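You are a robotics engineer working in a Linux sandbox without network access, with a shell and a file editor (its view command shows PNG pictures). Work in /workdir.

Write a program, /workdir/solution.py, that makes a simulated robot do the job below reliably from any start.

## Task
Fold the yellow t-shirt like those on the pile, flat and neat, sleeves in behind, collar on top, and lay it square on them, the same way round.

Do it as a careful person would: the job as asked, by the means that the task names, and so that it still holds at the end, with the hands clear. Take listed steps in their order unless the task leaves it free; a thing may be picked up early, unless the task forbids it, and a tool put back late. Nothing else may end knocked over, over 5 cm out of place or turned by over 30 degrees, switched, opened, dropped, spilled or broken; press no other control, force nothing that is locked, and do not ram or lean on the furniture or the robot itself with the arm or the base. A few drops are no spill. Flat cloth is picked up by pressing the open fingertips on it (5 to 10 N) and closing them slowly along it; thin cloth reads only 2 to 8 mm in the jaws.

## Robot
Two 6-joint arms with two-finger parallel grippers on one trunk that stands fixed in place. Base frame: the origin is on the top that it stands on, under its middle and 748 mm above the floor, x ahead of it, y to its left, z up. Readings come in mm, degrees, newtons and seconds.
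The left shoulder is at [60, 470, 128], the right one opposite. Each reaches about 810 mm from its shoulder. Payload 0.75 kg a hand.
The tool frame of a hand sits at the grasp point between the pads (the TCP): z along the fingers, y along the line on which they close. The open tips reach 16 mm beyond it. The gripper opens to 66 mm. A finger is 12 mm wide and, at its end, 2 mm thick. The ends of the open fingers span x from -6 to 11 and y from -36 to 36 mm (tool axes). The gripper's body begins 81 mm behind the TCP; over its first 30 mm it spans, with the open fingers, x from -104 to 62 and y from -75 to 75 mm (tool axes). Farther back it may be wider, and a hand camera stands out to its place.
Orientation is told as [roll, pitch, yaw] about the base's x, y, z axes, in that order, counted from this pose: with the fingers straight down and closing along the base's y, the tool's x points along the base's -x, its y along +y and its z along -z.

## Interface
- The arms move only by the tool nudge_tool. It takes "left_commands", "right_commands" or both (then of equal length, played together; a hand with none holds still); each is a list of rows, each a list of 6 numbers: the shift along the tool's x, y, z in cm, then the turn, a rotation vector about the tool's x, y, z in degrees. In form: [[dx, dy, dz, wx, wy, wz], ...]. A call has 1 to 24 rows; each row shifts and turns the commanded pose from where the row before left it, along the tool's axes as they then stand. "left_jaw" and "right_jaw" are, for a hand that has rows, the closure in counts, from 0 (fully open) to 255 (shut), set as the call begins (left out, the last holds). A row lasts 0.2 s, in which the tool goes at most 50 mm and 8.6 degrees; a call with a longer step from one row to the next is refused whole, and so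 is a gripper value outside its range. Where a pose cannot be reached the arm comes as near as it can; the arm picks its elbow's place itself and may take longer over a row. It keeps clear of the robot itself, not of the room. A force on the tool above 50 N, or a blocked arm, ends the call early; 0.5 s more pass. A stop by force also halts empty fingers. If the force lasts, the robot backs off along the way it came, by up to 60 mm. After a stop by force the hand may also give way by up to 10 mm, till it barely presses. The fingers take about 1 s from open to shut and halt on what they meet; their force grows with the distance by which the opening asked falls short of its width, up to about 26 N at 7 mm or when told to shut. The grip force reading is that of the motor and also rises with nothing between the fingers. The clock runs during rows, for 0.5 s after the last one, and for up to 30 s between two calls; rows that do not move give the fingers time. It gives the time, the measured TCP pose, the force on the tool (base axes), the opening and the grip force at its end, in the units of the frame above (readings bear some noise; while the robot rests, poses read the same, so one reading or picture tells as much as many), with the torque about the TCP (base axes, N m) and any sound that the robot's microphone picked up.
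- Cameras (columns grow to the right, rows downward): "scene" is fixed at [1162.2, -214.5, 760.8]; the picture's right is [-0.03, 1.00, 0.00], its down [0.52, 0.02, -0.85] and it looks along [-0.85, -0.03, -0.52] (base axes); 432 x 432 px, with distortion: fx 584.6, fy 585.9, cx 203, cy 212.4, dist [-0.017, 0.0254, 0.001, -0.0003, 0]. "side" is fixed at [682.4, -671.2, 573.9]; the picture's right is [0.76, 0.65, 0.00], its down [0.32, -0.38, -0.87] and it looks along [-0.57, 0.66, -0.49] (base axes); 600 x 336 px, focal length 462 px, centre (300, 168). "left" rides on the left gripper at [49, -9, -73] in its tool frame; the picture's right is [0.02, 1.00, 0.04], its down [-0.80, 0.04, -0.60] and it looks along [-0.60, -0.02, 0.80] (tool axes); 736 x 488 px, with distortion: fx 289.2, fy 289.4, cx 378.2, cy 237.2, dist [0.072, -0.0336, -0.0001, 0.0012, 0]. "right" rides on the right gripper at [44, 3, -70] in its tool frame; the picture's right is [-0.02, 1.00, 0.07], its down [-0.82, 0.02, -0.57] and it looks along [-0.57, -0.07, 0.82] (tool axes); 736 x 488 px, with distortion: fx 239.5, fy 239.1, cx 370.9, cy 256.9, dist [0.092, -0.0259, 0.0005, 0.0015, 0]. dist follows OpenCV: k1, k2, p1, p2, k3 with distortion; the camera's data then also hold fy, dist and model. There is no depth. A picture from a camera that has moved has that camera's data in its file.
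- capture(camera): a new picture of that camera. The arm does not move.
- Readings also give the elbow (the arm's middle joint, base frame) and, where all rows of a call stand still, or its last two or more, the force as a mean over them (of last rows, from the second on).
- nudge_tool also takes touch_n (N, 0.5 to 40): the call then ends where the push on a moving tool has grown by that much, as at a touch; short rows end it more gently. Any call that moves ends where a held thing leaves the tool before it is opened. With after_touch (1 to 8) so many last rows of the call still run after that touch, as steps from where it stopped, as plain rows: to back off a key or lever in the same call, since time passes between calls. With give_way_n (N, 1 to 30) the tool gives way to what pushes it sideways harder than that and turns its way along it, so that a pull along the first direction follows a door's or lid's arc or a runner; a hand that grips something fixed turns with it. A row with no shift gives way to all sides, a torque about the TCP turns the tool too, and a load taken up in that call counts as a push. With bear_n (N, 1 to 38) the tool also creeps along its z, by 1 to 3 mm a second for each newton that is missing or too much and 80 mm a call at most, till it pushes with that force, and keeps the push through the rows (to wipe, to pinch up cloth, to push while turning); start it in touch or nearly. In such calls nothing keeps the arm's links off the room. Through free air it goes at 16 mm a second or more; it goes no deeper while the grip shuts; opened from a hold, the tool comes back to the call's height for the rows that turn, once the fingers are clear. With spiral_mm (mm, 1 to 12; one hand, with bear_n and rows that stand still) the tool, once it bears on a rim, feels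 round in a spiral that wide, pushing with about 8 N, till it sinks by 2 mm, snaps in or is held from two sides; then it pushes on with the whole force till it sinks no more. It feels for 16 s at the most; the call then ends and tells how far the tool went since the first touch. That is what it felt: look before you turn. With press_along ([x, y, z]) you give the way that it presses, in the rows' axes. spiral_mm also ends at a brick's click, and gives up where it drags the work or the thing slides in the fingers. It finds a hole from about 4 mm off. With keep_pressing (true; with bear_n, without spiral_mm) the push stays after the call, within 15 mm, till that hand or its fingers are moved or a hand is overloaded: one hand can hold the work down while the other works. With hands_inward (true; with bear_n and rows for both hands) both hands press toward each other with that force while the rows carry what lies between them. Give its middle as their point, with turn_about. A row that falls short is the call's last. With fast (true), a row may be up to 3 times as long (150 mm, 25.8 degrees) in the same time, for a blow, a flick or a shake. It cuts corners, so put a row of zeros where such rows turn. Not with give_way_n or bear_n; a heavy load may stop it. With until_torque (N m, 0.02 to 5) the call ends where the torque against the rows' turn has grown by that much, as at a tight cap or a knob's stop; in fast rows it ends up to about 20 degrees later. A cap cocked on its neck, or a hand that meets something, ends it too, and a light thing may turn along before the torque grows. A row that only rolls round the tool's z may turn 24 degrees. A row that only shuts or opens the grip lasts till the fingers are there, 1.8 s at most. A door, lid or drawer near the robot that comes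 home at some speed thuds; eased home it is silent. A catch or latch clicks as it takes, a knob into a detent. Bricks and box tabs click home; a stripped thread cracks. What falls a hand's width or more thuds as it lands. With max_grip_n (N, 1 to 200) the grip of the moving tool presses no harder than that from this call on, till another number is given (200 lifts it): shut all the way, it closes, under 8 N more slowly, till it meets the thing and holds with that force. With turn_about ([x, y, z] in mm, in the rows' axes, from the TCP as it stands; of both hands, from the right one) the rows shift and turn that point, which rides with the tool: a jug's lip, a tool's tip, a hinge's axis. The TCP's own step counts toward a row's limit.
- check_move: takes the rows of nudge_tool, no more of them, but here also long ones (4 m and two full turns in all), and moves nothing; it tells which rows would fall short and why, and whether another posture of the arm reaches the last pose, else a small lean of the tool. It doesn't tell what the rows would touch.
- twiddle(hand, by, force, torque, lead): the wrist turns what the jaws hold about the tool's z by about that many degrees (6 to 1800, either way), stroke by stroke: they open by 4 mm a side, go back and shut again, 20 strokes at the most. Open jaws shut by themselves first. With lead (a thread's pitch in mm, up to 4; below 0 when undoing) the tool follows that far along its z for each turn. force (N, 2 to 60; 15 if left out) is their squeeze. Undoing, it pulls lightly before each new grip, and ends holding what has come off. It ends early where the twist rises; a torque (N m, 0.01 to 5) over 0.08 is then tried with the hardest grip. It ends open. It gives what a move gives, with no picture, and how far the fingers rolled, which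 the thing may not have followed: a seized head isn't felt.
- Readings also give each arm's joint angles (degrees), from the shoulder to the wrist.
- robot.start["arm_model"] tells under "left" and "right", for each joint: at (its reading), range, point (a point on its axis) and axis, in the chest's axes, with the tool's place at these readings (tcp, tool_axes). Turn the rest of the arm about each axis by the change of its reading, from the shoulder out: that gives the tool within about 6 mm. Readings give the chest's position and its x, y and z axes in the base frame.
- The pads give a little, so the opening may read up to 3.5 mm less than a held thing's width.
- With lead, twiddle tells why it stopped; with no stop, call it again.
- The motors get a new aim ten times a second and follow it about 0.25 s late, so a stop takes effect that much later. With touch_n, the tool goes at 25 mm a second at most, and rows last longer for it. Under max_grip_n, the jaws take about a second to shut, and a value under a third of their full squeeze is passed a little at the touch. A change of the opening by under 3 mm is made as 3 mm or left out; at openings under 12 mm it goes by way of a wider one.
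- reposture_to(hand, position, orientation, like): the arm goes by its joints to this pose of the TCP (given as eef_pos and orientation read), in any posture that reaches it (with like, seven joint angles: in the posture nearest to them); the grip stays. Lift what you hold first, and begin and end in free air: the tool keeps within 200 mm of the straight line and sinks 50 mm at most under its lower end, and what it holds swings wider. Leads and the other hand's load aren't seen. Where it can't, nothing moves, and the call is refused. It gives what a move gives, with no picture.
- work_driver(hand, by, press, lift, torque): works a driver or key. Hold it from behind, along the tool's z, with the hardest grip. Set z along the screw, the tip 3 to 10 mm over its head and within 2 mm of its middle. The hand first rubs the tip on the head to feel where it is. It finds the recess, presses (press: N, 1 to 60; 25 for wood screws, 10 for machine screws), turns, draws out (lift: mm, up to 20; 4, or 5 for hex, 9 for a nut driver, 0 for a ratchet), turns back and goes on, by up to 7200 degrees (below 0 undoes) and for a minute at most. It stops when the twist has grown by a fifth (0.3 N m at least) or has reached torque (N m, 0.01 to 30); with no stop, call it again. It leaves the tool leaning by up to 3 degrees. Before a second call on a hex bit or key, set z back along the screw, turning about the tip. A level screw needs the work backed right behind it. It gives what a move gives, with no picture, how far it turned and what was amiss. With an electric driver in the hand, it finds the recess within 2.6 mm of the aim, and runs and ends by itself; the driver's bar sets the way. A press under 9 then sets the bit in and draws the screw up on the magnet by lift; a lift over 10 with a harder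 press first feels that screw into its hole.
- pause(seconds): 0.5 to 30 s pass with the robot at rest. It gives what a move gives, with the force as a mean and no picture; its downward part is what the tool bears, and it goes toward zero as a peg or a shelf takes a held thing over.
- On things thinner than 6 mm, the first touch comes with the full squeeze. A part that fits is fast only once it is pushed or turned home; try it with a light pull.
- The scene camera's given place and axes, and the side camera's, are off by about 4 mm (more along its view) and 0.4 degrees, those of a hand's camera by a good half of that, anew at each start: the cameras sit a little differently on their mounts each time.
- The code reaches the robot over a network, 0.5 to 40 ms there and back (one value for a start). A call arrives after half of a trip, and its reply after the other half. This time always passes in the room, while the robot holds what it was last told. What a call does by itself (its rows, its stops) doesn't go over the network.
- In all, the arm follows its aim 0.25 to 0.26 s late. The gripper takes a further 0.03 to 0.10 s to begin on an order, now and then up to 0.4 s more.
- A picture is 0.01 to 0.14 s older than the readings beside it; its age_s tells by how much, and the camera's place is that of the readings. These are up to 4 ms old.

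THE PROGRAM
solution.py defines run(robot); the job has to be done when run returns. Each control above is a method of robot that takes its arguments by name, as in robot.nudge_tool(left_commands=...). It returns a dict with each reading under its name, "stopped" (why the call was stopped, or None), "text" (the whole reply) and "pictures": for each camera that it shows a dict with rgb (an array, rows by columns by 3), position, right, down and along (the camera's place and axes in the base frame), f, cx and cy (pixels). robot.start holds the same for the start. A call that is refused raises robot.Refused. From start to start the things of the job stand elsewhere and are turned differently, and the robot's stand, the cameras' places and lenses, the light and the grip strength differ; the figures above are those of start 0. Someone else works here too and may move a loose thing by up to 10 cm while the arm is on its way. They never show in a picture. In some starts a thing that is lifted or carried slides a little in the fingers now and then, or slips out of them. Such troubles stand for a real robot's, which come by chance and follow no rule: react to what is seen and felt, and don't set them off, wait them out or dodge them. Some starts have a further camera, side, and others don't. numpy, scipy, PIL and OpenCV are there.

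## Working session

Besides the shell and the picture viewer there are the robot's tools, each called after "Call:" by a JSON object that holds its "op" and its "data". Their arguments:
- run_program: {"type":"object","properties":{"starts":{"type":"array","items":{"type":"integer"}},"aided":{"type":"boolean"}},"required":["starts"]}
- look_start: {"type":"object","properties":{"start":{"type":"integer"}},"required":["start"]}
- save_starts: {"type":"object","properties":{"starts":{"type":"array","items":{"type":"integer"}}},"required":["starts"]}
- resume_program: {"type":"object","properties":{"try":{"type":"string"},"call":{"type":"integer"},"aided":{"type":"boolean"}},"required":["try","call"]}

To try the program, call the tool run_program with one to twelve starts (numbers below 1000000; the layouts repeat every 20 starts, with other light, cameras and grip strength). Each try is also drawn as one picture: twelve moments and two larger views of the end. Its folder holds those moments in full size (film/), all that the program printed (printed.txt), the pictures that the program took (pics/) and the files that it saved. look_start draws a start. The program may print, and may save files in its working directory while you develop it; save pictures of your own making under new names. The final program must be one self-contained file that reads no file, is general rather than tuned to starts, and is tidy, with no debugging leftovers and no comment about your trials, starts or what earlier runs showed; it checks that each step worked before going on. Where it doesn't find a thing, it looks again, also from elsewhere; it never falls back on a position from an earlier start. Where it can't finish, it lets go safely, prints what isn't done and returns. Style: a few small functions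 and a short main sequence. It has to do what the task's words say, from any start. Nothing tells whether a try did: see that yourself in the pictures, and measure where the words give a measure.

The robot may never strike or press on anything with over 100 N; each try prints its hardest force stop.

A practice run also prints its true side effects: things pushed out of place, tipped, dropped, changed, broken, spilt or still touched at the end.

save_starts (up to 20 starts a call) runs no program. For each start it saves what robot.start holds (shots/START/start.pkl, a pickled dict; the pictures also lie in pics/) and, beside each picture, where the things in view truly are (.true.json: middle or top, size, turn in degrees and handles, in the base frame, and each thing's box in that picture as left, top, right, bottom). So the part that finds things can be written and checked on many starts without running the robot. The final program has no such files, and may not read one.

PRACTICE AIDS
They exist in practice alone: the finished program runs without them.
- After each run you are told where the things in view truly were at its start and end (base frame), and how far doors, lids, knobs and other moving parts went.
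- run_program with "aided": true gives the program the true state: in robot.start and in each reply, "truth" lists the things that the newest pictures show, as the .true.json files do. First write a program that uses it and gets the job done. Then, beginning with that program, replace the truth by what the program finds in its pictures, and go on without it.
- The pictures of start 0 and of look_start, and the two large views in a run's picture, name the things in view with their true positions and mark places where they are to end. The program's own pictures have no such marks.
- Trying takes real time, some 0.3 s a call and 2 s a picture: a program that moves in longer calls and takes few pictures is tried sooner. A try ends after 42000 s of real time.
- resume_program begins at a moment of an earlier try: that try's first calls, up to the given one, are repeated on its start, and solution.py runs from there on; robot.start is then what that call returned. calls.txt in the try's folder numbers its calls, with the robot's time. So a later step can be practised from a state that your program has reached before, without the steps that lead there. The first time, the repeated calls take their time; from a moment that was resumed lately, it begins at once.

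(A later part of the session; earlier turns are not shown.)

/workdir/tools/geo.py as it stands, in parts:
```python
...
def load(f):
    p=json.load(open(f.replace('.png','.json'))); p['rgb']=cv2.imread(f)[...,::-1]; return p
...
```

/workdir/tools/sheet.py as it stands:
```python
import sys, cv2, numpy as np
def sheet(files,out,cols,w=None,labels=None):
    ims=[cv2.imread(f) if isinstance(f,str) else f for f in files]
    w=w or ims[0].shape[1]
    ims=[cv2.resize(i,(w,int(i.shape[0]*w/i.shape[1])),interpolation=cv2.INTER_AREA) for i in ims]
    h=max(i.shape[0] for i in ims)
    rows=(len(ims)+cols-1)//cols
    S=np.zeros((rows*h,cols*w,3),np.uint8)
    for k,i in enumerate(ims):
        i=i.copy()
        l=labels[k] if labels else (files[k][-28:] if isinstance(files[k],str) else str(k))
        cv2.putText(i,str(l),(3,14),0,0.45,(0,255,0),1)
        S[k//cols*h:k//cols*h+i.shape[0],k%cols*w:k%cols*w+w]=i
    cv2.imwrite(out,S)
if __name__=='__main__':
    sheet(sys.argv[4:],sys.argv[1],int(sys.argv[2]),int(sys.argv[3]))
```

Call:
{"op": "run_program", "data": {"starts": [61,62,64,66,67,68,69,70,74,76,77,78], "aided": true}}

```text
start 61: the program ran to its end; ended at 251 s after 113 calls; force stops 0; side effects: none; picture: runs/011_start61/film.png
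truly, at the start (base frame, mm): yellow t-shirt middle [352.0, -143.0, -6.0], its own corners (two of the hem, then the upper outer ends) [[99.0, -159.0, -7.0], [292.0, -390.0, -6.0], [578.0, -255.0, -5.0], [282.0, 98.0, -5.0]], the middle of its top edge [491.0, -27.0, -7.0], 100% lying open; folded yellow t-shirt middle [168.0, 196.0, 42.0], turned 132.0 degrees; folded yellow t-shirt middle [171.0, 190.0, 22.0], turned 133.0 degrees; folded yellow t-shirt middle [170.0, 200.0, 1.0], turned 131.0 degrees
truly, at the end (base frame, mm): yellow t-shirt middle [171.0, 205.0, 66.0], its own corners (two of the hem, then the upper outer ends) [[154.0, 111.0, 58.0], [92.0, 198.0, 63.0], [134.0, 159.0, 61.0], [133.0, 169.0, 58.0]], the middle of its top edge [86.0, 157.0, 54.0], 28% lying open; folded yellow t-shirt middle [168.0, 196.0, 42.0], turned 132.0 degrees; folded yellow t-shirt middle [171.0, 190.0, 22.0], turned 133.0 degrees; folded yellow t-shirt middle [170.0, 200.0, 1.0], turned 131.0 degrees

start 62: the program ran to its end; ended at 244 s after 113 calls; force stops 0; side effects: none; picture: runs/011_start62/film.png
truly, at the start (base frame, mm): yellow t-shirt middle [296.0, -193.0, -6.0], its own corners (two of the hem, then the upper outer ends) [[84.0, -54.0, -8.0], [106.0, -355.0, -7.0], [421.0, -405.0, -8.0], [403.0, 23.0, -8.0]], the middle of its top edge [429.0, -216.0, -8.0], 96% lying open; folded yellow t-shirt middle [211.0, 198.0, 41.0], turned 96.0 degrees; folded yellow t-shirt middle [211.0, 192.0, 20.0], turned 97.0 degrees; folded yellow t-shirt middle [215.0, 200.0, 0.0], turned 94.0 degrees
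truly, at the end (base frame, mm): yellow t-shirt middle [219.0, 198.0, 66.0], its own corners (two of the hem, then the upper outer ends) [[190.0, 96.0, 28.0], [127.0, 239.0, 57.0], [167.0, 179.0, 64.0], [167.0, 133.0, 52.0]], the middle of its top edge [121.0, 217.0, 55.0], 31% lying open; folded yellow t-shirt middle [212.0, 198.0, 41.0], turned 96.0 degrees; folded yellow t-shirt middle [211.0, 192.0, 20.0], turned 97.0 degrees; folded yellow t-shirt middle [215.0, 200.0, 0.0], turned 94.0 degrees

start 64: the program ran to its end; ended at 248 s after 115 calls; force stops 0; side effects: none; picture: runs/011_start64/film.png
truly, at the start (base frame, mm): yellow t-shirt middle [292.0, -186.0, -2.0], its own corners (two of the hem, then the upper outer ends) [[78.0, -48.0, -3.0], [96.0, -348.0, -2.0], [407.0, -410.0, -1.0], [379.0, 50.0, -1.0]], the middle of its top edge [472.0, -175.0, -3.0], 100% lying open; folded yellow t-shirt middle [223.0, 193.0, 46.0], turned 81.0 degrees; folded yellow t-shirt middle [223.0, 188.0, 26.0], turned 82.0 degrees; folded yellow t-shirt middle [230.0, 194.0, 6.0], turned 79.0 degrees
truly, at the end (base frame, mm): yellow t-shirt middle [225.0, 196.0, 75.0], its own corners (two of the hem, then the upper outer ends) [[136.0, 141.0, 64.0], [173.0, 240.0, 64.0], [188.0, 220.0, 76.0], [175.0, 195.0, 65.0]], the middle of its top edge [128.0, 223.0, 58.0], 28% lying open; folded yellow t-shirt middle [223.0, 193.0, 46.0], turned 81.0 degrees; folded yellow t-shirt middle [223.0, 188.0, 26.0], turned 82.0 degrees; folded yellow t-shirt middle [230.0, 194.0, 6.0], turned 79.0 degrees

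start 66: the program ran to its end; ended at 263 s after 122 calls; force stops 0; side effects: none; picture: runs/011_start66/film.png
truly, at the start (base frame, mm): yellow t-shirt middle [303.0, -195.0, -1.0], its own corners (two of the hem, then the upper outer ends) [[90.0, -56.0, -1.0], [106.0, -356.0, -1.0], [416.0, -420.0, 0.0], [391.0, 40.0, 0.0]], the middle of its top edge [483.0, -185.0, -1.0], 100% lying open; folded yellow t-shirt middle [245.0, 168.0, 48.0], turned 73.0 degrees; folded yellow t-shirt middle [246.0, 164.0, 27.0], turned 74.0 degrees; folded yellow t-shirt middle [253.0, 168.0, 7.0], turned 71.0 degrees
truly, at the end (base frame, mm): yellow t-shirt middle [256.0, 163.0, 71.0], its own corners (two of the hem, then the upper outer ends) [[147.0, 95.0, 61.0], [200.0, 227.0, 62.0], [215.0, 172.0, 69.0], [188.0, 160.0, 69.0]], the middle of its top edge [172.0, 212.0, 59.0], 29% lying open; folded yellow t-shirt middle [251.0, 161.0, 48.0], turned 71.0 degrees; folded yellow t-shirt middle [252.0, 158.0, 27.0], turned 72.0 degrees; folded yellow t-shirt middle [260.0, 162.0, 7.0], turned 69.0 degrees

start 67: the simulator could not run this start; take another

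start 68: the program ran to its end; ended at 117 s after 63 calls; force stops 0; side effects: none; picture: runs/011_start68/film.png
truly, at the start (base frame, mm): yellow t-shirt middle [348.0, -135.0, -5.0], its own corners (two of the hem, then the upper outer ends) [[98.0, -148.0, -6.0], [291.0, -372.0, -6.0], [576.0, -232.0, -6.0], [280.0, -76.0, 6.0]], the middle of its top edge [480.0, -8.0, -6.0], 94% lying open; folded yellow t-shirt middle [154.0, 187.0, 43.0], turned 118.0 degrees; folded yellow t-shirt middle [156.0, 183.0, 22.0], turned 119.0 degrees; folded yellow t-shirt middle [159.0, 192.0, 2.0], turned 117.0 degrees
truly, at the end (base frame, mm): yellow t-shirt middle [346.0, -120.0, -5.0], its own corners (two of the hem, then the upper outer ends) [[106.0, -132.0, -6.0], [296.0, -366.0, -6.0], [568.0, -219.0, -7.0], [267.0, 92.0, 5.0]], the middle of its top edge [471.0, 2.0, -6.0], 99% lying open; folded yellow t-shirt middle [156.0, 184.0, 22.0], turned 119.0 degrees; folded yellow t-shirt middle [150.0, 197.0, 43.0], turned 124.0 degrees; folded yellow t-shirt middle [159.0, 192.0, 2.0], turned 117.0 degrees
Not done: row 1 steps farther than a row can; nothing moved

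start 69: the program ran to its end; ended at 247 s after 112 calls; force stops 0; side effects: none; picture: runs/011_start69/film.png
truly, at the start (base frame, mm): yellow t-shirt middle [267.0, -215.0, -6.0], its own corners (two of the hem, then the upper outer ends) [[81.0, -43.0, -6.0], [47.0, -342.0, -5.0], [342.0, -456.0, -5.0], [394.0, 2.0, -5.0]], the middle of its top edge [447.0, -236.0, -6.0], 100% lying open; folded yellow t-shirt middle [347.0, 152.0, 43.0], turned 84.0 degrees; folded yellow t-shirt middle [345.0, 146.0, 22.0], turned 86.0 degrees; folded yellow t-shirt middle [351.0, 153.0, 2.0], turned 83.0 degrees
truly, at the end (base frame, mm): yellow t-shirt middle [360.0, 150.0, 72.0], its own corners (two of the hem, then the upper outer ends) [[270.0, 113.0, 60.0], [327.0, 210.0, 64.0], [311.0, 172.0, 58.0], [320.0, 170.0, 61.0]], the middle of its top edge [257.0, 157.0, 55.0], 27% lying open; folded yellow t-shirt middle [348.0, 150.0, 43.0], turned 83.0 degrees; folded yellow t-shirt middle [346.0, 145.0, 22.0], turned 85.0 degrees; folded yellow t-shirt middle [352.0, 151.0, 2.0], turned 82.0 degrees

start 70: the program ran to its end; ended at 290 s after 146 calls; force stops 0; side effects: none; picture: runs/011_start70/film.png
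truly, at the start (base frame, mm): yellow t-shirt middle [246.0, -187.0, -5.0], its own corners (two of the hem, then the upper outer ends) [[123.0, -175.0, 16.0], [41.0, -335.0, -5.0], [348.0, -411.0, -7.0], [339.0, 48.0, -6.0]], the middle of its top edge [424.0, -180.0, -7.0], 97% lying open; folded yellow t-shirt middle [263.0, 188.0, 42.0], turned 58.0 degrees; folded yellow t-shirt middle [265.0, 183.0, 22.0], turned 59.0 degrees; folded yellow t-shirt middle [273.0, 183.0, 1.0], turned 56.0 degrees
truly, at the end (base frame, mm): yellow t-shirt middle [269.0, 189.0, 70.0], its own corners (two of the hem, then the upper outer ends) [[174.0, 165.0, 75.0], [245.0, 280.0, 58.0], [213.0, 205.0, 68.0], [198.0, 210.0, 60.0]], the middle of its top edge [195.0, 257.0, 54.0], 29% lying open; folded yellow t-shirt middle [263.0, 188.0, 42.0], turned 58.0 degrees; folded yellow t-shirt middle [265.0, 183.0, 22.0], turned 59.0 degrees; folded yellow t-shirt middle [273.0, 183.0, 1.0], turned 56.0 degrees
Setback: an arm did not get where it was sent

start 74: the program ran to its end; ended at 235 s after 110 calls; force stops 0; side effects: none; picture: runs/011_start74/film.png
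truly, at the start (base frame, mm): yellow t-shirt middle [292.0, -193.0, -1.0], its own corners (two of the hem, then the upper outer ends) [[83.0, -48.0, -1.0], [91.0, -349.0, 0.0], [400.0, -420.0, 0.0], [387.0, 40.0, 0.0]], the middle of its top edge [472.0, -187.0, -1.0], 100% lying open; folded yellow t-shirt middle [355.0, 187.0, 48.0], turned 90.0 degrees; folded yellow t-shirt middle [353.0, 183.0, 27.0], turned 92.0 degrees; folded yellow t-shirt middle [359.0, 189.0, 7.0], turned 89.0 degrees
truly, at the end (base frame, mm): yellow t-shirt middle [365.0, 192.0, 76.0], its own corners (two of the hem, then the upper outer ends) [[283.0, 168.0, 66.0], [304.0, 244.0, 62.0], [321.0, 166.0, 76.0], [330.0, 177.0, 63.0]], the middle of its top edge [268.0, 199.0, 60.0], 26% lying open; folded yellow t-shirt middle [354.0, 187.0, 48.0], turned 90.0 degrees; folded yellow t-shirt middle [353.0, 183.0, 27.0], turned 92.0 degrees; folded yellow t-shirt middle [359.0, 189.0, 7.0], turned 89.0 degrees

start 76: the program ran to its end; ended at 254 s after 116 calls; force stops 0; side effects: none; picture: runs/011_start76/film.png
truly, at the start (base frame, mm): yellow t-shirt middle [295.0, -188.0, -3.0], its own corners (two of the hem, then the upper outer ends) [[77.0, -56.0, -3.0], [104.0, -356.0, -2.0], [416.0, -409.0, -2.0], [375.0, 50.0, -2.0]], the middle of its top edge [474.0, -172.0, -3.0], 100% lying open; folded yellow t-shirt middle [182.0, 197.0, 46.0], turned 120.0 degrees; folded yellow t-shirt middle [185.0, 192.0, 25.0], turned 121.0 degrees; folded yellow t-shirt middle [187.0, 198.0, 5.0], turned 119.0 degrees
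truly, at the end (base frame, mm): yellow t-shirt middle [194.0, 201.0, 75.0], its own corners (two of the hem, then the upper outer ends) [[151.0, 137.0, 61.0], [141.0, 201.0, 70.0], [147.0, 238.0, 74.0], [170.0, 172.0, 62.0]], the middle of its top edge [98.0, 160.0, 57.0], 27% lying open; folded yellow t-shirt middle [196.0, 196.0, 46.0], turned 117.0 degrees; folded yellow t-shirt middle [190.0, 184.0, 25.0], turned 117.0 degrees; folded yellow t-shirt middle [192.0, 191.0, 5.0], turned 114.0 degrees

start 77: the program ran to its end; ended at 236 s after 108 calls; force stops 0; side effects: none; picture: runs/011_start77/film.png
truly, at the start (base frame, mm): yellow t-shirt middle [290.0, -190.0, -2.0], its own corners (two of the hem, then the upper outer ends) [[80.0, -48.0, -3.0], [92.0, -349.0, -2.0], [401.0, -416.0, -2.0], [382.0, 44.0, -2.0]], the middle of its top edge [470.0, -183.0, -3.0], 100% lying open; folded yellow t-shirt middle [212.0, 150.0, 46.0], turned 119.0 degrees; folded yellow t-shirt middle [215.0, 146.0, 25.0], turned 120.0 degrees; folded yellow t-shirt middle [217.0, 152.0, 5.0], turned 117.0 degrees
truly, at the end (base frame, mm): yellow t-shirt middle [214.0, 159.0, 71.0], its own corners (two of the hem, then the upper outer ends) [[177.0, 65.0, 61.0], [135.0, 159.0, 60.0], [169.0, 115.0, 61.0], [170.0, 153.0, 63.0]], the middle of its top edge [125.0, 111.0, 58.0], 28% lying open; folded yellow t-shirt middle [212.0, 150.0, 46.0], turned 119.0 degrees; folded yellow t-shirt middle [215.0, 146.0, 25.0], turned 120.0 degrees; folded yellow t-shirt middle [217.0, 152.0, 5.0], turned 117.0 degrees

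start 78: the program ran to its end; ended at 132 s after 69 calls; force stops 0; side effects: none; picture: runs/011_start78/film.png
truly, at the start (base frame, mm): yellow t-shirt middle [342.0, -121.0, -7.0], its own corners (two of the hem, then the upper outer ends) [[90.0, -127.0, -8.0], [281.0, -360.0, -8.0], [567.0, -223.0, -8.0], [298.0, -45.0, 7.0]], the middle of its top edge [474.0, 2.0, -8.0], 96% lying open; folded yellow t-shirt middle [162.0, 217.0, 41.0], turned 132.0 degrees; folded yellow t-shirt middle [166.0, 212.0, 21.0], turned 133.0 degrees; folded yellow t-shirt middle [165.0, 221.0, 0.0], turned 131.0 degrees
truly, at the end (base frame, mm): yellow t-shirt middle [341.0, -113.0, -7.0], its own corners (two of the hem, then the upper outer ends) [[95.0, -122.0, -6.0], [281.0, -359.0, -5.0], [566.0, -218.0, -6.0], [268.0, 105.0, 8.0]], the middle of its top edge [474.0, 2.0, -8.0], 100% lying open; folded yellow t-shirt middle [166.0, 212.0, 21.0], turned 133.0 degrees; folded yellow t-shirt middle [156.0, 225.0, 41.0], turned 137.0 degrees; folded yellow t-shirt middle [164.0, 221.0, 0.0], turned 131.0 degrees
Setback: an arm did not get where it was sent
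Not done: row 1 steps farther than a row can; nothing moved
```

```bash
cd /workdir; python3 tools/rep.py 011 end; python3 tools/rep.py 011 plans 62 68 70 78 69; for s in 61 62 64 66 69 70 74 76 77; do echo $s $(grep "^strip" runs/011_start$s/log.txt) $(grep -B1 "^   T" runs/011_start$s/log.txt | tail -2 | head -1 | cut -c1-150); done; for s in 68 70 78; do echo == $s; grep -A24 -m1 "^flap" runs/011_start$s/log.txt | grep -v "^   T" | cut -c1-250; done
```

```text
61 strip 1.50 1.50 -2.5 [907] t229.8 l [187 288 72] e [2 1 2] 1 Fz 1.7 w 6.7 | r [254 216 72] e [-6 -2 -2] 1 Fz 2.9 w 6.7 |
62 strip 4.5 1.50 -3.5 [888] t223.1 l [285 256 75] e [ 0 -3 1] 0 Fz 0.6 w 5.4 | r [297 147 75] e [-5 -4 -5] 1 Fz 1.0 w 6.7 |
64 strip -1.50 -2.5 -4.5 [886] t226.3 l [303 215 78] e [-3 -2 3] 1 Fz 0.3 w 5.7 | r [291 146 78] e [ 1 -2 -5] 1 Fz 1.1 w 5.6 |
66 strip -0.50 -1.50 -7.5 [978] t242.3 l [336 180 71] e [-4 2 5] 2 Fz 0.8 w 6.2 | r [311 107 71] e [-9 1 -2] 1 Fz 3.9 w 5.0 |
69 strip -2.5 -7.5 -0.50 [943] t226.2 l [422 195 77] e [-3 -2 -1] 1 Fz 1.9 w 7.1 | r [412 97 77] e [ 4 -5 -5] 1 Fz -0.1 w 7.3 |
70 strip 1.50 2.5 -6.5 [1057] t269.5 l [344 185 78] e [-3 1 5] 1 Fz 0.9 w 6.6 | r [299 114 78] e [ 1 4 -7] 0 Fz 2.0 w 6.9 |
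74 strip -2.5 -5.5 -4.5 [828] t214.7 l [426 234 76] e [-5 -3 2] 1 Fz 1.7 w 8.2 | r [426 147 76] e [-2 0 -3] 1 Fz 2.0 w 6.8 |
76 strip 0.50 -0.50 -4.5 [1009] t232.0 l [230 267 77] e [-3 0 -2] 1 Fz 1.7 w 6.7 | r [268 203 77] e [-5 1 -5] 1 Fz 2.8 w 7.0 |
77 strip -3.5 -8.5 -6.5 [1015] t215.7 l [255 233 75] e [ 0 2 -1] 1 Fz -1.1 w 6.4 | r [301 147 75] e [-3 -2 -5] 2 Fz 1.8 w 7.0 |
== 68
flap (268,133) 51.6 89.1
[85] t102.8 l [324 -87  46] e [-1 -1  5] 1 Fz 1.3 w 65.9 | r [ 328 -182   46] e [0 1 4] 1 Fz 1.6 w 65.9 | 
close look 0.03 {left:[(324,-87) -64.6 40] right:[(328,-182) 47.0 40]}
[91] t104.5 l [324 -87  -1] e [-1 -1  3] 0 Fz 0.9 w 15.7 | r [ 323 -178   -5] e [ 4 -1  5] 1 Fz 1.0 w 15.5 | 
[102] t105.2 r [ 323 -178   -9] e [5 2 6] 1 Fz 6.2 w 15.5 | 
[115] t105.9 l [324 -87   0] e [-1 -1  2] 0 Fz 2.9 w 15.7 | 
[136] t107.1 l [323 -55   0] e [-5 -8  1] 1 Fz 2.6 w 15.7 | 
[155] t108.2 l [322 -24   0] e [-4 -7  1] 1 Fz 3.0 w 15.7 | 
[173] t109.3 l [320   8   0] e [-5 -8  0] 1 Fz 2.1 w 15.8 | 
[190] t110.6 l [319  40   3] e [-3 -5 -3] 1 Fz 0.4 w 15.7 | 
[205] t111.7 l [318  71  12] e [-1 -1 -6] 1 Fz -2.1 w 15.7 | 
[223] t113.1 l [318  71  15] e [-1  0 -5] 1 Fz -2.8 w 25.8 | r [ 323 -178   -6] e [4 1 3] 1 Fz 1.7 w 25.5 | 
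[231] t114.4 l [308  91  62] e [ -4   3 -10] 1 Fz -2.3 w 25.8 | r [ 310 -195   42] e [  3   1 -11] 1 Fz -0.7 w 25.6 |  right hand out of reach, approached as far as the arm can: row 3 (row 3: the arm can't take that pose from this posture; short by 1
[232] t115.2 l [308  92  77] e [-3  4 -9] 1 Fz -2.2 w 25.8 | r [ 308 -195   56] e [  5   3 -22] 2 Fz -0.9 w 25.6 |  right hand out of reach, approached as far as the arm can: row 1 (row 1: the arm can't take that pose from this posture; short by 23.0
[233] t116.6 l [308  91 105] e [-3  3 -9] 1 Fz -2.4 w 65.7 | r [ 311 -192   76] e [  2  -1 -40] 1 Fz -1.3 w 65.7 |  right hand out of reach, approached as far as the arm can: row 1 (row 1: the arm can't take that pose from this posture; short by 42.0
== 70
flap (70,74) 124.5 88.9
[82] t99.7 l [ 159 -193   83] e [1 2 6] 1 Fz 1.7 w 66.0 | r [ 213 -271   83] e [ 1 -3  3] 1 Fz 1.7 w 66.0 | 
[83] t100.8 l [ 159 -193   45] e [2 1 6] 1 Fz 1.3 w 66.0 | r [ 213 -271   45] e [1 1 1] 0 Fz 3.1 w 66.0 | 
close look 0.04 {left:[(159,-193) -81.5 40] right:[(213,-271) 52.5 40]}
[85] t102.1 l [ 159 -193   25] e [ 1 -1  6] 1 Fz 1.1 w 15.6 | r [ 221 -269   29] e [ 3  4 10] 1 Fz 2.8 w 16.3 |  right hand out of reach, approached as far as the arm can: row 3 (row 3: the arm can't take that pose from this posture; short by 9.0 mm 
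[94] t103.4 l [ 159 -193   -1] e [1 0 7] 1 Fz 0.7 w 15.6 | r [ 219 -276   -4] e [ 6  9 10] 3 Fz 25.4 w 16.1 | 
[105] t104.3 r [ 219 -276    1] e [6 5 6] 2 Fz 11.3 w 15.9 | 
[111] t105.1 l [ 159 -193   -1] e [1 0 6] 1 Fz 1.3 w 15.6 | 
[129] t106.2 l [ 141 -167   -1] e [ 9 -2  0] 1 Fz 2.0 w 15.5 | 
[149] t107.3 l [ 123 -141   -1] e [12 -3  0] 1 Fz 1.5 w 15.5 | 
[167] t108.4 l [ 105 -115   -1] e [10 -1  0] 1 Fz 2.1 w 15.5 | 
[179] t109.4 l [ 92 -98   1] e [14 -8 -2] 1 Fz 0.0 w 15.5 |  left hand out of reach, approached as far as the arm can: row 2 (row 2: the arm would meet the robot's body; short by 9.0 mm and 0.0 degrees)
[187] t110.1 l [ 86 -89   2] e [ 20 -16  -3] 1 Fz 0.5 w 15.5 |  left hand out of reach, approached as far as the arm can: row 1 (row 1: the arm would meet the robot's body; short by 27.0 mm and 1.0 degrees)
[196] t110.8 l [ 98 -96   1] e [ 8 -8 -2] 0 Fz -0.1 w 15.5 |  left hand out of reach, approached as far as the arm can: row 1 (row 1: the arm would meet the robot's body; short by 12.0 mm and 0.0 degrees)
[205] t111.5 l [ 91 -88   4] e [ 15 -17  -5] 0 Fz 0.3 w 15.5 |  left hand out of reach, approached as far as the arm can: row 1 (row 1: the arm would meet the robot's body; short by 23.0 mm and 0.0 degrees)
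[213] t112.2 l [ 83 -80   6] e [ 23 -25  -7] 0 Fz -0.3 w 15.5 |  left hand out of reach, approached as far as the arm can: row 1 (row 1: the arm would meet the robot's body; short by 36.0 mm and 0.0 degrees)
[220] t113.0 l [ 76 -71   9] e [ 31 -34 -10] 0 Fz -0.2 w 15.5 |  left hand out of reach, approached as far as the arm can: row 1 (row 1: the arm would meet the robot's body; short by 44.0 mm and 0.0 degrees)
SETBACK an arm did not get where it was sent
[231] t114.1 l [ 106 -105    2] e [-2  0 -3] 0 Fz -1.1 w 25.4 | r [ 219 -276    4] e [4 4 3] 2 Fz 6.3 w 25.9 | 
[240] t114.9 l [105 -98  13] e [ -3  -6 -13] 0 Fz -1.7 w 25.5 | r [ 217 -280   17] e [ 1  1 -2] 0 Fz -1.8 w 26.0 |  left hand out of reach, approached as far as the arm can: row 1 (row 1: the arm would meet the robot's body; short by 12.0 mm and 0.0 
[247] t115.7 l [103 -90  23] e [-3 -1  0] 1 Fz -2.5 w 25.5 | r [ 212 -291   25] e [ 1  1 -7] 1 Fz -1.8 w 26.0 |  right hand out of reach, approached as far as the arm can: row 1 (row 1: the arm can't take that pose from this posture; short by 5.0 mm 
[250] t117.2 l [102 -83  64] e [-2  4 -7] 1 Fz -2.4 w 25.5 | r [ 204 -293   66] e [ -2  -3 -12] 1 Fz -2.7 w 26.0 | 
travel [30 143 38 151]
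[254] t122.5 l [330 430 280] e [ 4  1 -4] 2 Fz -1.1 w 65.5 | r [ 183 -223  406] e [ 1  1 -8] 1 Fz -3.6 w 66.0 | 
[258] t127.9 l [330 430 280] e [ 4  1 -4] 2 Fz -1.8 w 65.5 | r [ 209 -226  403] e [ 2  0 -9] 1 Fz -1.8 w 66.0 | 
== 78
flap (270,142) 59.9 84.4
[73] t89.8 l [320 -56  44] e [1 0 7] 1 Fz 1.1 w 66.1 | r [ 337 -150   44] e [3 1 4] 1 Fz 1.0 w 66.1 | 
close look 0.04 {left:[(320,-56) -63.7 40] right:[(337,-150) 49.2 40]}
[76] t91.0 l [320 -56  26] e [2 0 7] 1 Fz 1.4 w 15.6 | r [ 338 -150   24] e [2 1 8] 1 Fz 1.8 w 16.0 |  right hand out of reach, approached as far as the arm can: row 2 (row 2: the arm can't take that pose from this posture; short by 5.0 mm and 1.0 de
[79] t92.2 l [320 -56  -2] e [1 0 9] 1 Fz 1.3 w 15.6 | r [ 341 -154   -8] e [3 1 8] 1 Fz 2.5 w 16.0 | 
[85] t93.0 r [ 341 -154  -11] e [3 1 9] 1 Fz 3.0 w 16.0 | 
[92] t93.7 r [ 341 -154  -14] e [ 4  3 11] 2 Fz 7.9 w 16.0 | 
[103] t94.4 l [320 -56  -2] e [1 0 8] 1 Fz 2.2 w 15.6 | 
[117] t95.6 l [315 -26  -2] e [-2 -3 -2] 1 Fz 0.6 w 15.6 | 
[131] t96.7 l [310   3  -2] e [-1 -3 -1] 0 Fz -0.3 w 15.6 | 
[152] t98.1 l [305  33  -2] e [-1 -3 -1] 1 Fz -0.9 w 15.6 | 
[169] t99.2 l [299  63   1] e [ 1 -1 -3] 1 Fz -2.9 w 15.6 | 
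[184] t100.4 l [294  93  10] e [ 1  0 -2] 1 Fz -2.6 w 15.6 | 
[201] t101.8 l [294  93  13] e [ 0  0 -3] 0 Fz -2.1 w 25.8 | r [ 341 -154  -11] e [3 4 8] 2 Fz 3.1 w 25.5 | 
[210] t103.1 l [284 113  60] e [-2  3 -6] 1 Fz -1.5 w 25.8 | r [ 326 -170   36] e [  2   1 -12] 2 Fz -1.7 w 25.8 |  right hand out of reach, approached as far as the arm can: row 3 (row 3: the arm can't take that pose from this posture; short by 13.0
[210] t103.8 l [284 113  75] e [-2  4 -7] 1 Fz -2.2 w 25.8 | r [ 326 -171   51] e [  2   2 -25] 2 Fz -2.1 w 25.8 |  right hand out of reach, approached as far as the arm can: row 1 (row 1: the arm can't take that pose from this posture; short by 23.0
[211] t104.9 l [284 113 103] e [-1  5 -6] 1 Fz -2.6 w 65.7 | r [ 329 -170   71] e [ -2   2 -42] 1 Fz -2.0 w 65.7 |  right hand out of reach, approached as far as the arm can: row 1 (row 1: the arm can't take that pose from this posture; short by 44.0
SETBACK an arm did not get where it was sent
[212] t106.2 l [283 118 100] e [-1 -1 -1] 0 Fz -2.1 w 25.8 | r [ 328 -171   30] e [-1  0  1] 1 Fz -1.4 w 25.8 | 
[214] t107.8 l [273 138 162] e [ 0 -1 -2] 1 Fz -3.3 w 25.8 | r [ 313 -188   91] e [-3 -4 -3] 1 Fz -2.9 w 25.8 | 
[217] t112.6 l [330 430 280] e [ 0 -1 -2] 2 Fz -1.9 w 65.7 | r [ 287 -141  405] e [-1  1  4] 1 Fz -6.9 w 65.7 | 
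[221] t118.3 l [330 430 280] e [ 0 -1 -2] 2 Fz -2.1 w 65.7 | r [ 285 -179  394] e [1 4 0] 1 Fz 5.3 w 65.7 | 
[222] t119.8 l [330 430 280] e [ 0 -1 -2] 2 Fz -2.9 w 65.7 | r [ 282 -183  398] e [1 4 1] 1 Fz 4.9 w 65.7 | 
shirt [(189,-247) 40.6] 0 1.00 [83.]
```

View /workdir/view/b.png

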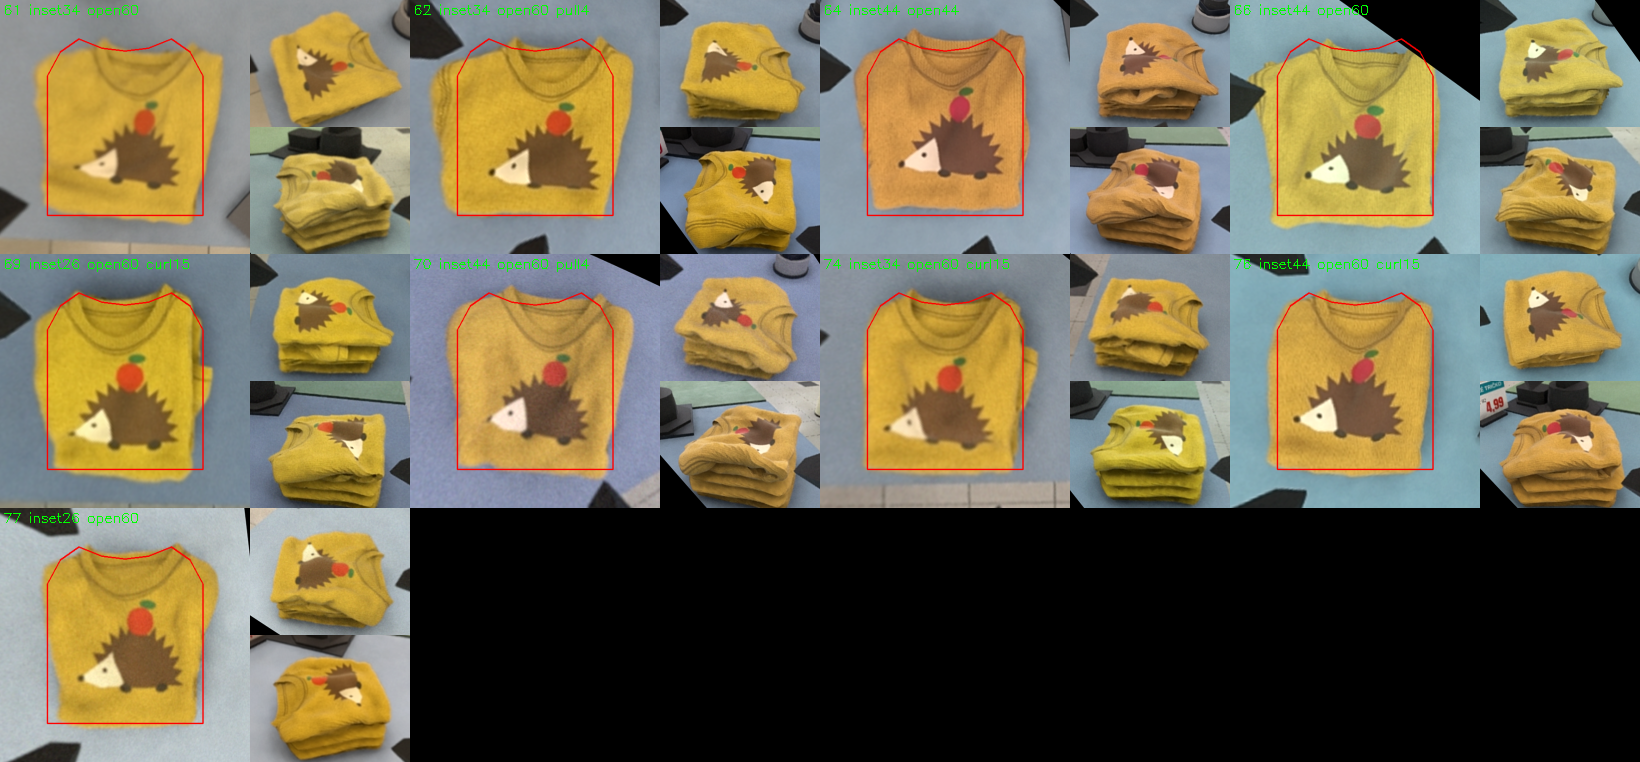

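View /workdir/view/a.png

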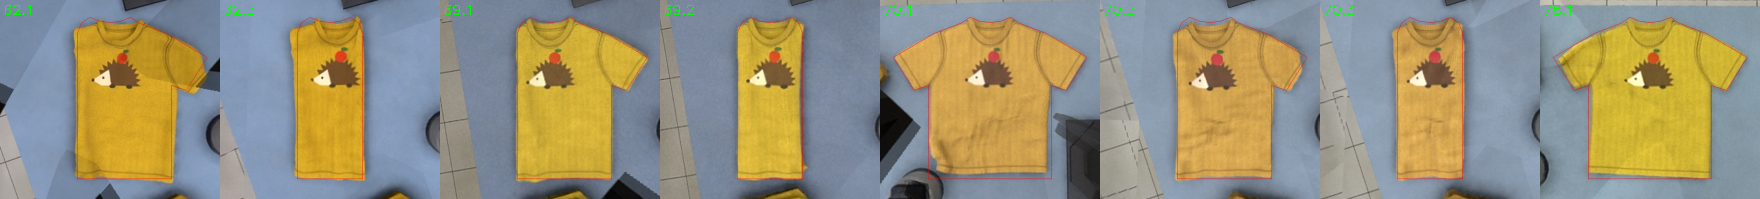

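```bash
cd /workdir && for s in 66 76 69; do echo == $s; grep -E "^pile|^place|^shirt|^close|^travel" runs/011_start$s/log.txt | cut -c1-120; done; awk '/^together/{f=1} f' runs/011_start76/log.txt | grep -v "^   T" | head -12 | cut -c1-170; f=$(ls runs/011_start*/pics/*_side.png | awk -F/ '{a[$2]=a[$2]" "$0} END{for(k in a){n=split(a[k],b," "); if(n>=5) print b[n-2]}}'); echo $f; python3 tools/sheet.py view/a.png 3 530 $f
```

```text
== 66
pile [(536,73) 161.6] (249,169) 0.70 47.5 84.0 205.0
shirt [(97,-204) 2.5] 0 0.92 [83.]
shirt [(97,-203) 2.2] 0 1.00 [86.]
place (267,-168) -105.0 89.9
travel [46 8 26 16]
close look 0.08 {left:[(123,-112) -12.8 15] right:[(439,-99) 182.2 0]}
shirt [(327,22) -105.2] 1 0.93 [55. 83.]
shirt [(327,23) -105.0] 1 1.00 [58. 85.]
close look 0.13 {left:[(239,16) -105.2 0] right:[(154,-292) 74.8 0]}
shirt [(323,27) -105.6] 2 0.95 [24. 45. 77.]
shirt [(323,27) -105.7] 2 1.00 [27. 47. 80.]
pile [(535,72) 161.3] (248,169) 0.74 47.5 83.6 205.5
close look 0.04 {left:[(236,-144) -15.7 37.5] right:[(310,-165) -195.7 37.5]}
== 76
pile [(444,350) -149.5] (183,196) 0.72 54.0 81.1 207.5
shirt [(95,-207) 4.9] 0 1.00 [86.]
place (267,-168) -105.0 90.4
close look 0.03 {left:[(116,-117) 19.9 -15] right:[(436,-90) 184.9 0]}
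shirt [(329,28) -104.8] 1 0.89 [53. 78.]
shirt [(328,28) -104.6] 1 1.00 [58. 84.]
close look 0.05 {left:[(242,20) -105.0 0] right:[(158,-292) 75.0 0]}
shirt [(324,33) -104.7] 2 0.97 [23. 44. 76.]
shirt [(325,33) -104.7] 2 1.00 [26. 47. 82.]
pile [(445,350) -149.6] (183,196) 0.76 53.0 81.5 208.5
close look 0.09 {left:[(240,-145) -14.7 37.5] right:[(312,-164) -194.7 37.5]}
== 69
pile [(643,122) -185.8] (341,153) 0.72 50.0 81.0 206.5
shirt [(59,-194) -6.7] 0 0.97 [84.]
shirt [(59,-193) -6.8] 0 1.00 [85.]
place (267,-168) -105.0 87.0
close look 0.05 {left:[(98,-110) -6.8 0] right:[(415,-148) 173.2 0]}
shirt [(338,24) -106.3] 1 1.00 [56. 84.]
close look 0.08 {left:[(253,19) -106.6 0] right:[(160,-292) 73.4 0]}
shirt [(334,32) -106.2] 2 0.97 [21. 41. 75.]
shirt [(335,32) -106.3] 2 1.00 [22. 42. 77.]
pile [(642,124) -185.7] (341,153) 0.73 53.0 80.4 208.5
close look 0.07 {left:[(234,-145) -16.3 37.5] right:[(329,-173) -196.3 37.5]}
together 23 23 [268.4 202.7  77. ]
[651] t208.0 l [ 242 -107  126] e [  1   3 -10] 2 Fz -1.0 w 65.8 | r [ 342 -216  180] e [ 0 -3  0] 1 Fz -1.3 w 66.1 | 
[652] t209.9 l [ 240 -145   50] e [ 1  1 -5] 1 Fz 1.5 w 65.8 | r [ 312 -164   50] e [3 1 2] 1 Fz 1.0 w 66.1 | 
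close look 0.09 {left:[(240,-145) -14.7 37.5] right:[(312,-164) -194.7 37.5]}
[666] t212.0 l [ 240 -145   -9] e [ 3 -3 13] 2 Fz 13.5 w 59.7 | r [ 312 -164   -4] e [4 1 6] 0 Fz 8.4 w 60.0 | 
[675] t212.7 l [ 240 -145   -7] e [ 4 -3 11] 2 Fz 14.1 w 59.7 | r [ 312 -164   -6] e [4 1 8] 0 Fz 11.9 w 60.0 | 
[826] t220.1 l [ 240 -145   -7] e [ 5 -3 11] 2 Fz 12.1 w 7.8 | r [ 312 -164   -6] e [4 2 8] 1 Fz 13.4 w 7.2 | 
[882] t223.9 l [254 -93 273] e [  1  -4 -20] 2 Fz 1.8 w 7.0 | r [ 323 -120  273] e [ 0  0 -2] 1 Fz -2.6 w 7.0 | 
[969] t229.8 l [161 226 138] e [ 1  0 -2] 1 Fz 1.6 w 6.7 | r [199 162 138] e [ 0 -2 -7] 2 Fz -0.6 w 7.0 | 
[1009] t232.0 l [230 267  77] e [-3  0 -2] 1 Fz 1.7 w 6.7 | r [268 203  77] e [-5  1 -5] 1 Fz 2.8 w 7.0 | 
[1047] t234.1 l [230 267  80] e [-3  0 -5] 0 Fz -1.9 w 25.8 | r [268 203  80] e [ 0 -2 -9] 1 Fz 0.5 w 26.1 | 
[1062] t235.5 l [229 299 130] e [-3  0 -4] 0 Fz -2.2 w 25.8 | r [285 176 130] e [  2  -3 -30] 3 Fz -2.1 w 26.1 | 
runs/011_start64/pics/100_side.png runs/011_start74/pics/095_side.png runs/011_start66/pics/101_side.png runs/011_start76/pics/096_side.png runs/011_start77/pics/093_side.png runs/011_start69/pics/091_side.png runs/011_start70/pics/129_side.png runs/011_start61/pics/091_side.png runs/011_start62/pics/092_side.png
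```

View /workdir/view/a.png

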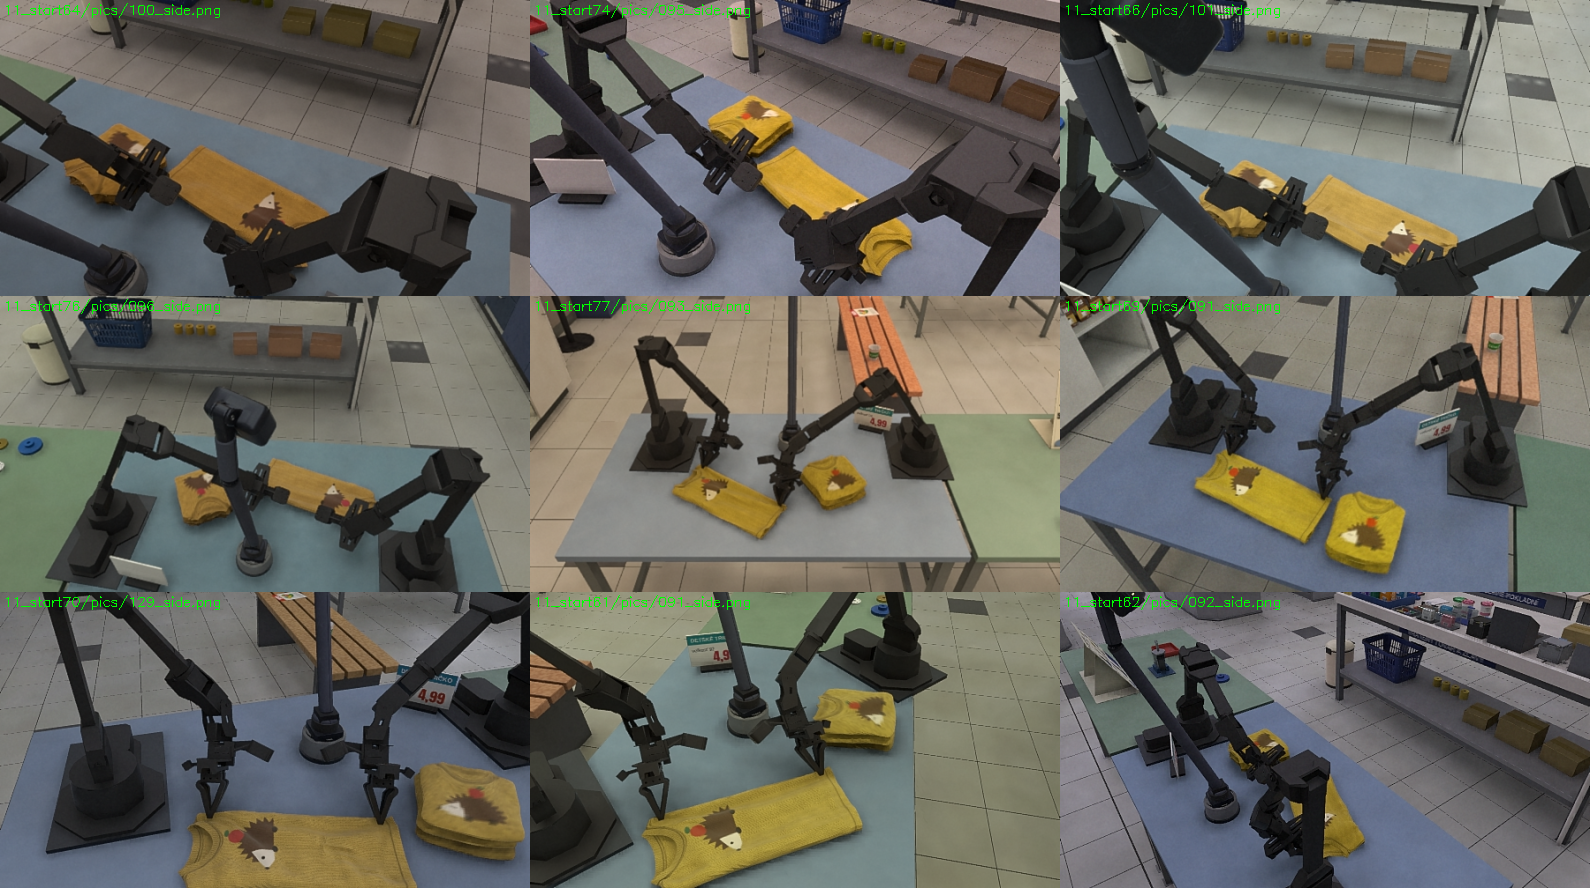

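```bash
cd /workdir && cat > /tmp/v.py <<'E'
exec(open('/workdir/tools/lib.py').read())
ims=[];L=[]
for n in (76,64,74):
    d=f'runs/011_start{n}'
    f=sorted(glob.glob(d+'/pics/*_scene.png'))[-2]; j=json.load(open(f[:-3]+'json')); c=np.array([j['right'],j['down'],j['along']])@(np.array([290,-105,170])-j['position']); u=c[:2]/c[2]*j['f']+[j['cx'],j['cy']]; r=int(170*j['f']/c[2])
    ims+=[cv2.resize(cv2.getRectSubPix(cv2.imread(f),(2*r,2*r),tuple(u)),(400,340),interpolation=2),cv2.imread(d+'/end_top.png')[40:500],cv2.imread(d+'/end_side0.png'),cv2.imread(d+'/end_side1.png')]; L+=[n]*4
sheet(ims,'view/a.png',4,400,L)
E
python3 /tmp/v.py
```

```text
(no output)
```

View /workdir/view/a.png

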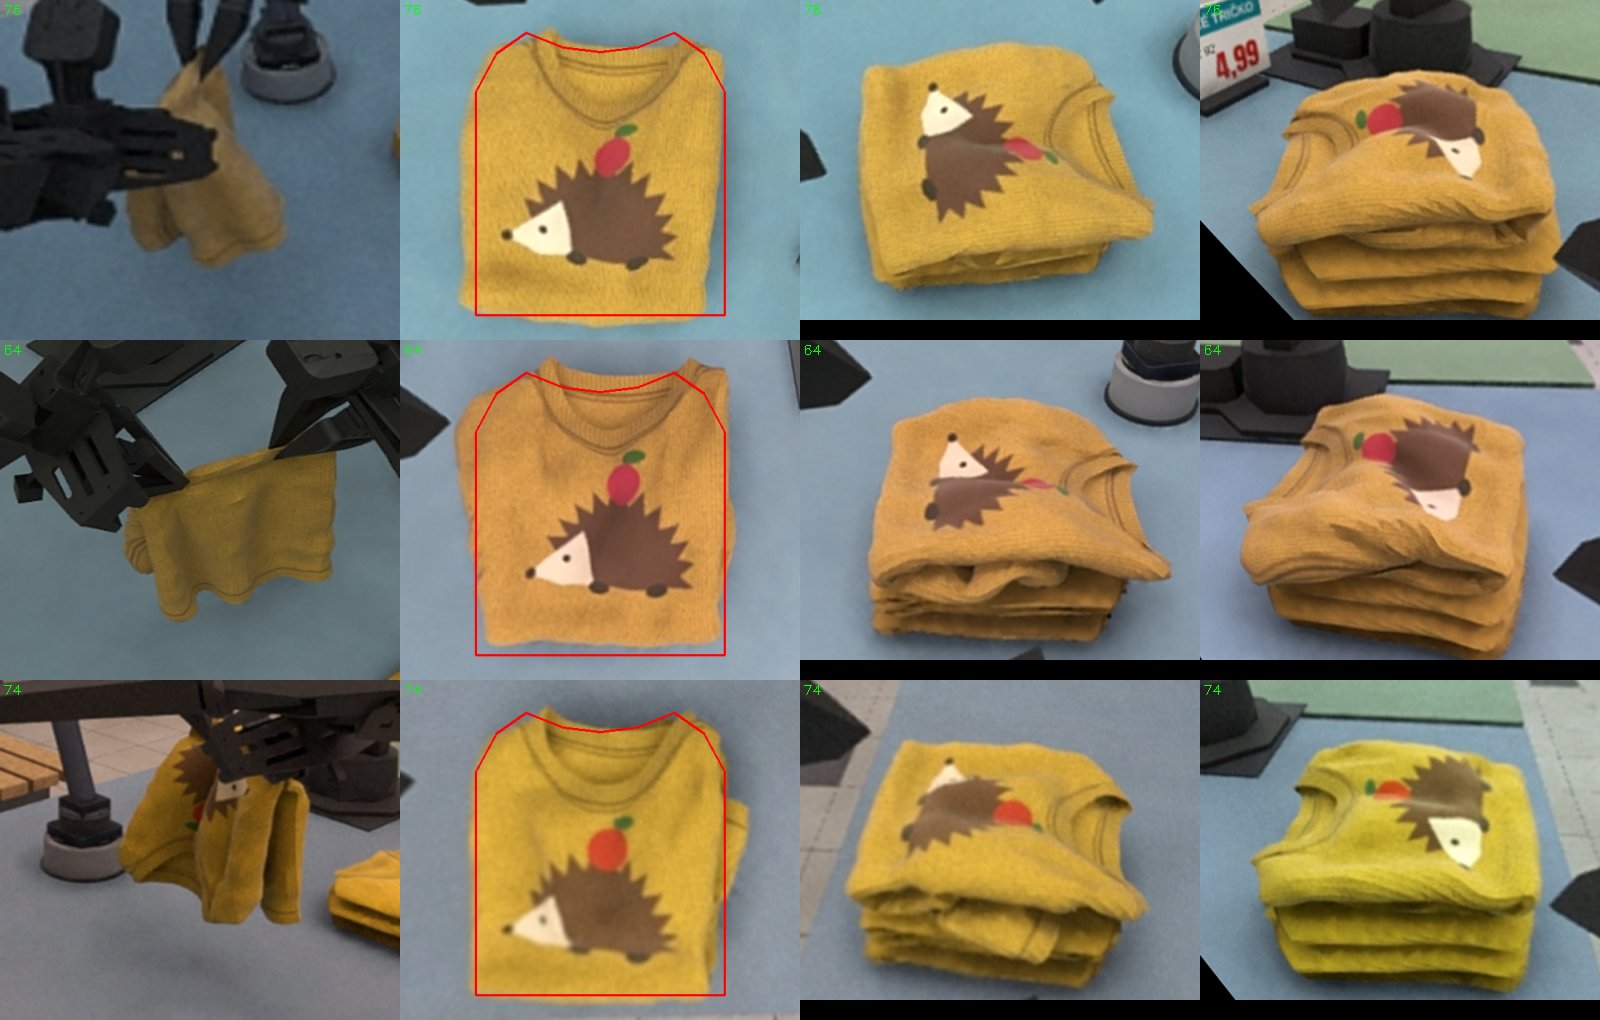

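```bash
cd /workdir && cat >> tools/lib.py <<'E'
def crop(f,P,half=170,size=(400,340)):
    j=json.load(open(f[:-3]+'json')); c=np.array([j['right'],j['down'],j['along']])@(np.array(P)-j['position']); u=c[:2]/c[2]*j['f']+[j['cx'],j['cy']]; r=half*j['f']/c[2]
    return cv2.resize(cv2.getRectSubPix(cv2.imread(f),(int(2*r),int(2*r*size[1]/size[0])),tuple(u)),size,interpolation=2)
E
cat > /tmp/v.py <<'E'
exec(open('/workdir/tools/lib.py').read())
d='runs/010_start45'
ims=[crop(f,[500,200,80]) for c in ('scene','side') for f in sorted(glob.glob(d+f'/pics/*_{c}.png'))[-2:]]
sheet(ims,'view/a.png',4,400)
E
python3 /tmp/v.py;  awk '/^strip/{f=1} f' runs/010_start45/log.txt | grep -v "^   T" | head -20 | cut -c1-230
```

```text
strip 4.5 9.5 -9.5
left leans [[0 37 0] [0 37 -15] [0 37 -15] [0 37 -15] [0 37 -15] [0 45 -30]] strain 0.00
right leans [[0 37 0] [0 37 -15] [0 37 -22] [0 37 -30] [0 52 -30] [-30 75 -7]] strain 4.0
together 21 23 [516.1 152.6 105. ]
[613] t206.5 l [297 -73 185] e [0 1 5] 0 Fz 0.6 w 65.6 | r [ 405 -186  175] e [-1 -2  2] 1 Fz -2.0 w 65.6 | 
[614] t208.5 l [ 271 -107   47] e [0 1 8] 0 Fz 1.5 w 65.6 | r [ 377 -126   47] e [2 2 2] 1 Fz 1.3 w 65.6 | 
close look 0.10 {left:[(271,-107) -10.0 37.5] right:[(377,-126) -190.0 37.5]}
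[625] t210.1 l [ 271 -107  -11] e [ 1 -1 10] 1 Fz 2.2 w 44.0 | r [ 377 -126   -8] e [1 2 8] 1 Fz 10.3 w 43.6 | 
[635] t210.8 l [ 271 -107  -18] e [ 2 -3 16] 1 Fz 7.5 w 44.0 | r [ 377 -126   -9] e [1 2 9] 1 Fz 13.8 w 43.6 | 
[643] t211.6 l [ 271 -107  -22] e [ 2 -4 20] 1 Fz 11.8 w 44.0 | r [ 377 -126   -8] e [1 2 8] 1 Fz 12.1 w 43.6 | 
[742] t218.9 l [ 271 -107  -22] e [ 5 -6 20] 2 Fz 12.1 w 4.8 | r [ 377 -126   -8] e [2 3 8] 1 Fz 11.0 w 4.8 | 
[809] t224.2 l [334 113 263] e [ 0  2 -3] 1 Fz 1.3 w 4.0 | r [395  24 263] e [ -1   2 -11] 2 Fz -1.5 w 4.4 | 
[855] t228.3 l [515 260 105] e [-5 -2 -1] 1 Fz 0.3 w 3.6 | r [516 153 105] e [-1  3  0] 1 Fz 1.4 w 3.6 | 
[867] t229.4 r [516 153 108] e [ 0  2 -3] 1 Fz 0.0 w 25.6 | 
[877] t230.7 r [502 125 159] e [  0   0 -29] 2 Fz -2.0 w 25.6 | 
[884] t231.7 l [565 261  74] e [-3  0 -3] 1 Fz 0.5 w 4.0 | 
[895] t233.2 l [565 261  77] e [-3  0 -6] 1 Fz -0.4 w 26.0 | 
[898] t234.7 l [574 286 133] e [-2  1 -1] 1 Fz -0.4 w 26.0 | 
travel [19 27 36 44]
[901] t240.3 l [412 257 337] e [ 2  0 -4] 1 Fz 1.8 w 66.0 | r [ 330 -520  280] e [ 3  2 -1] 1 Fz 0.8 w 65.6 | 
```

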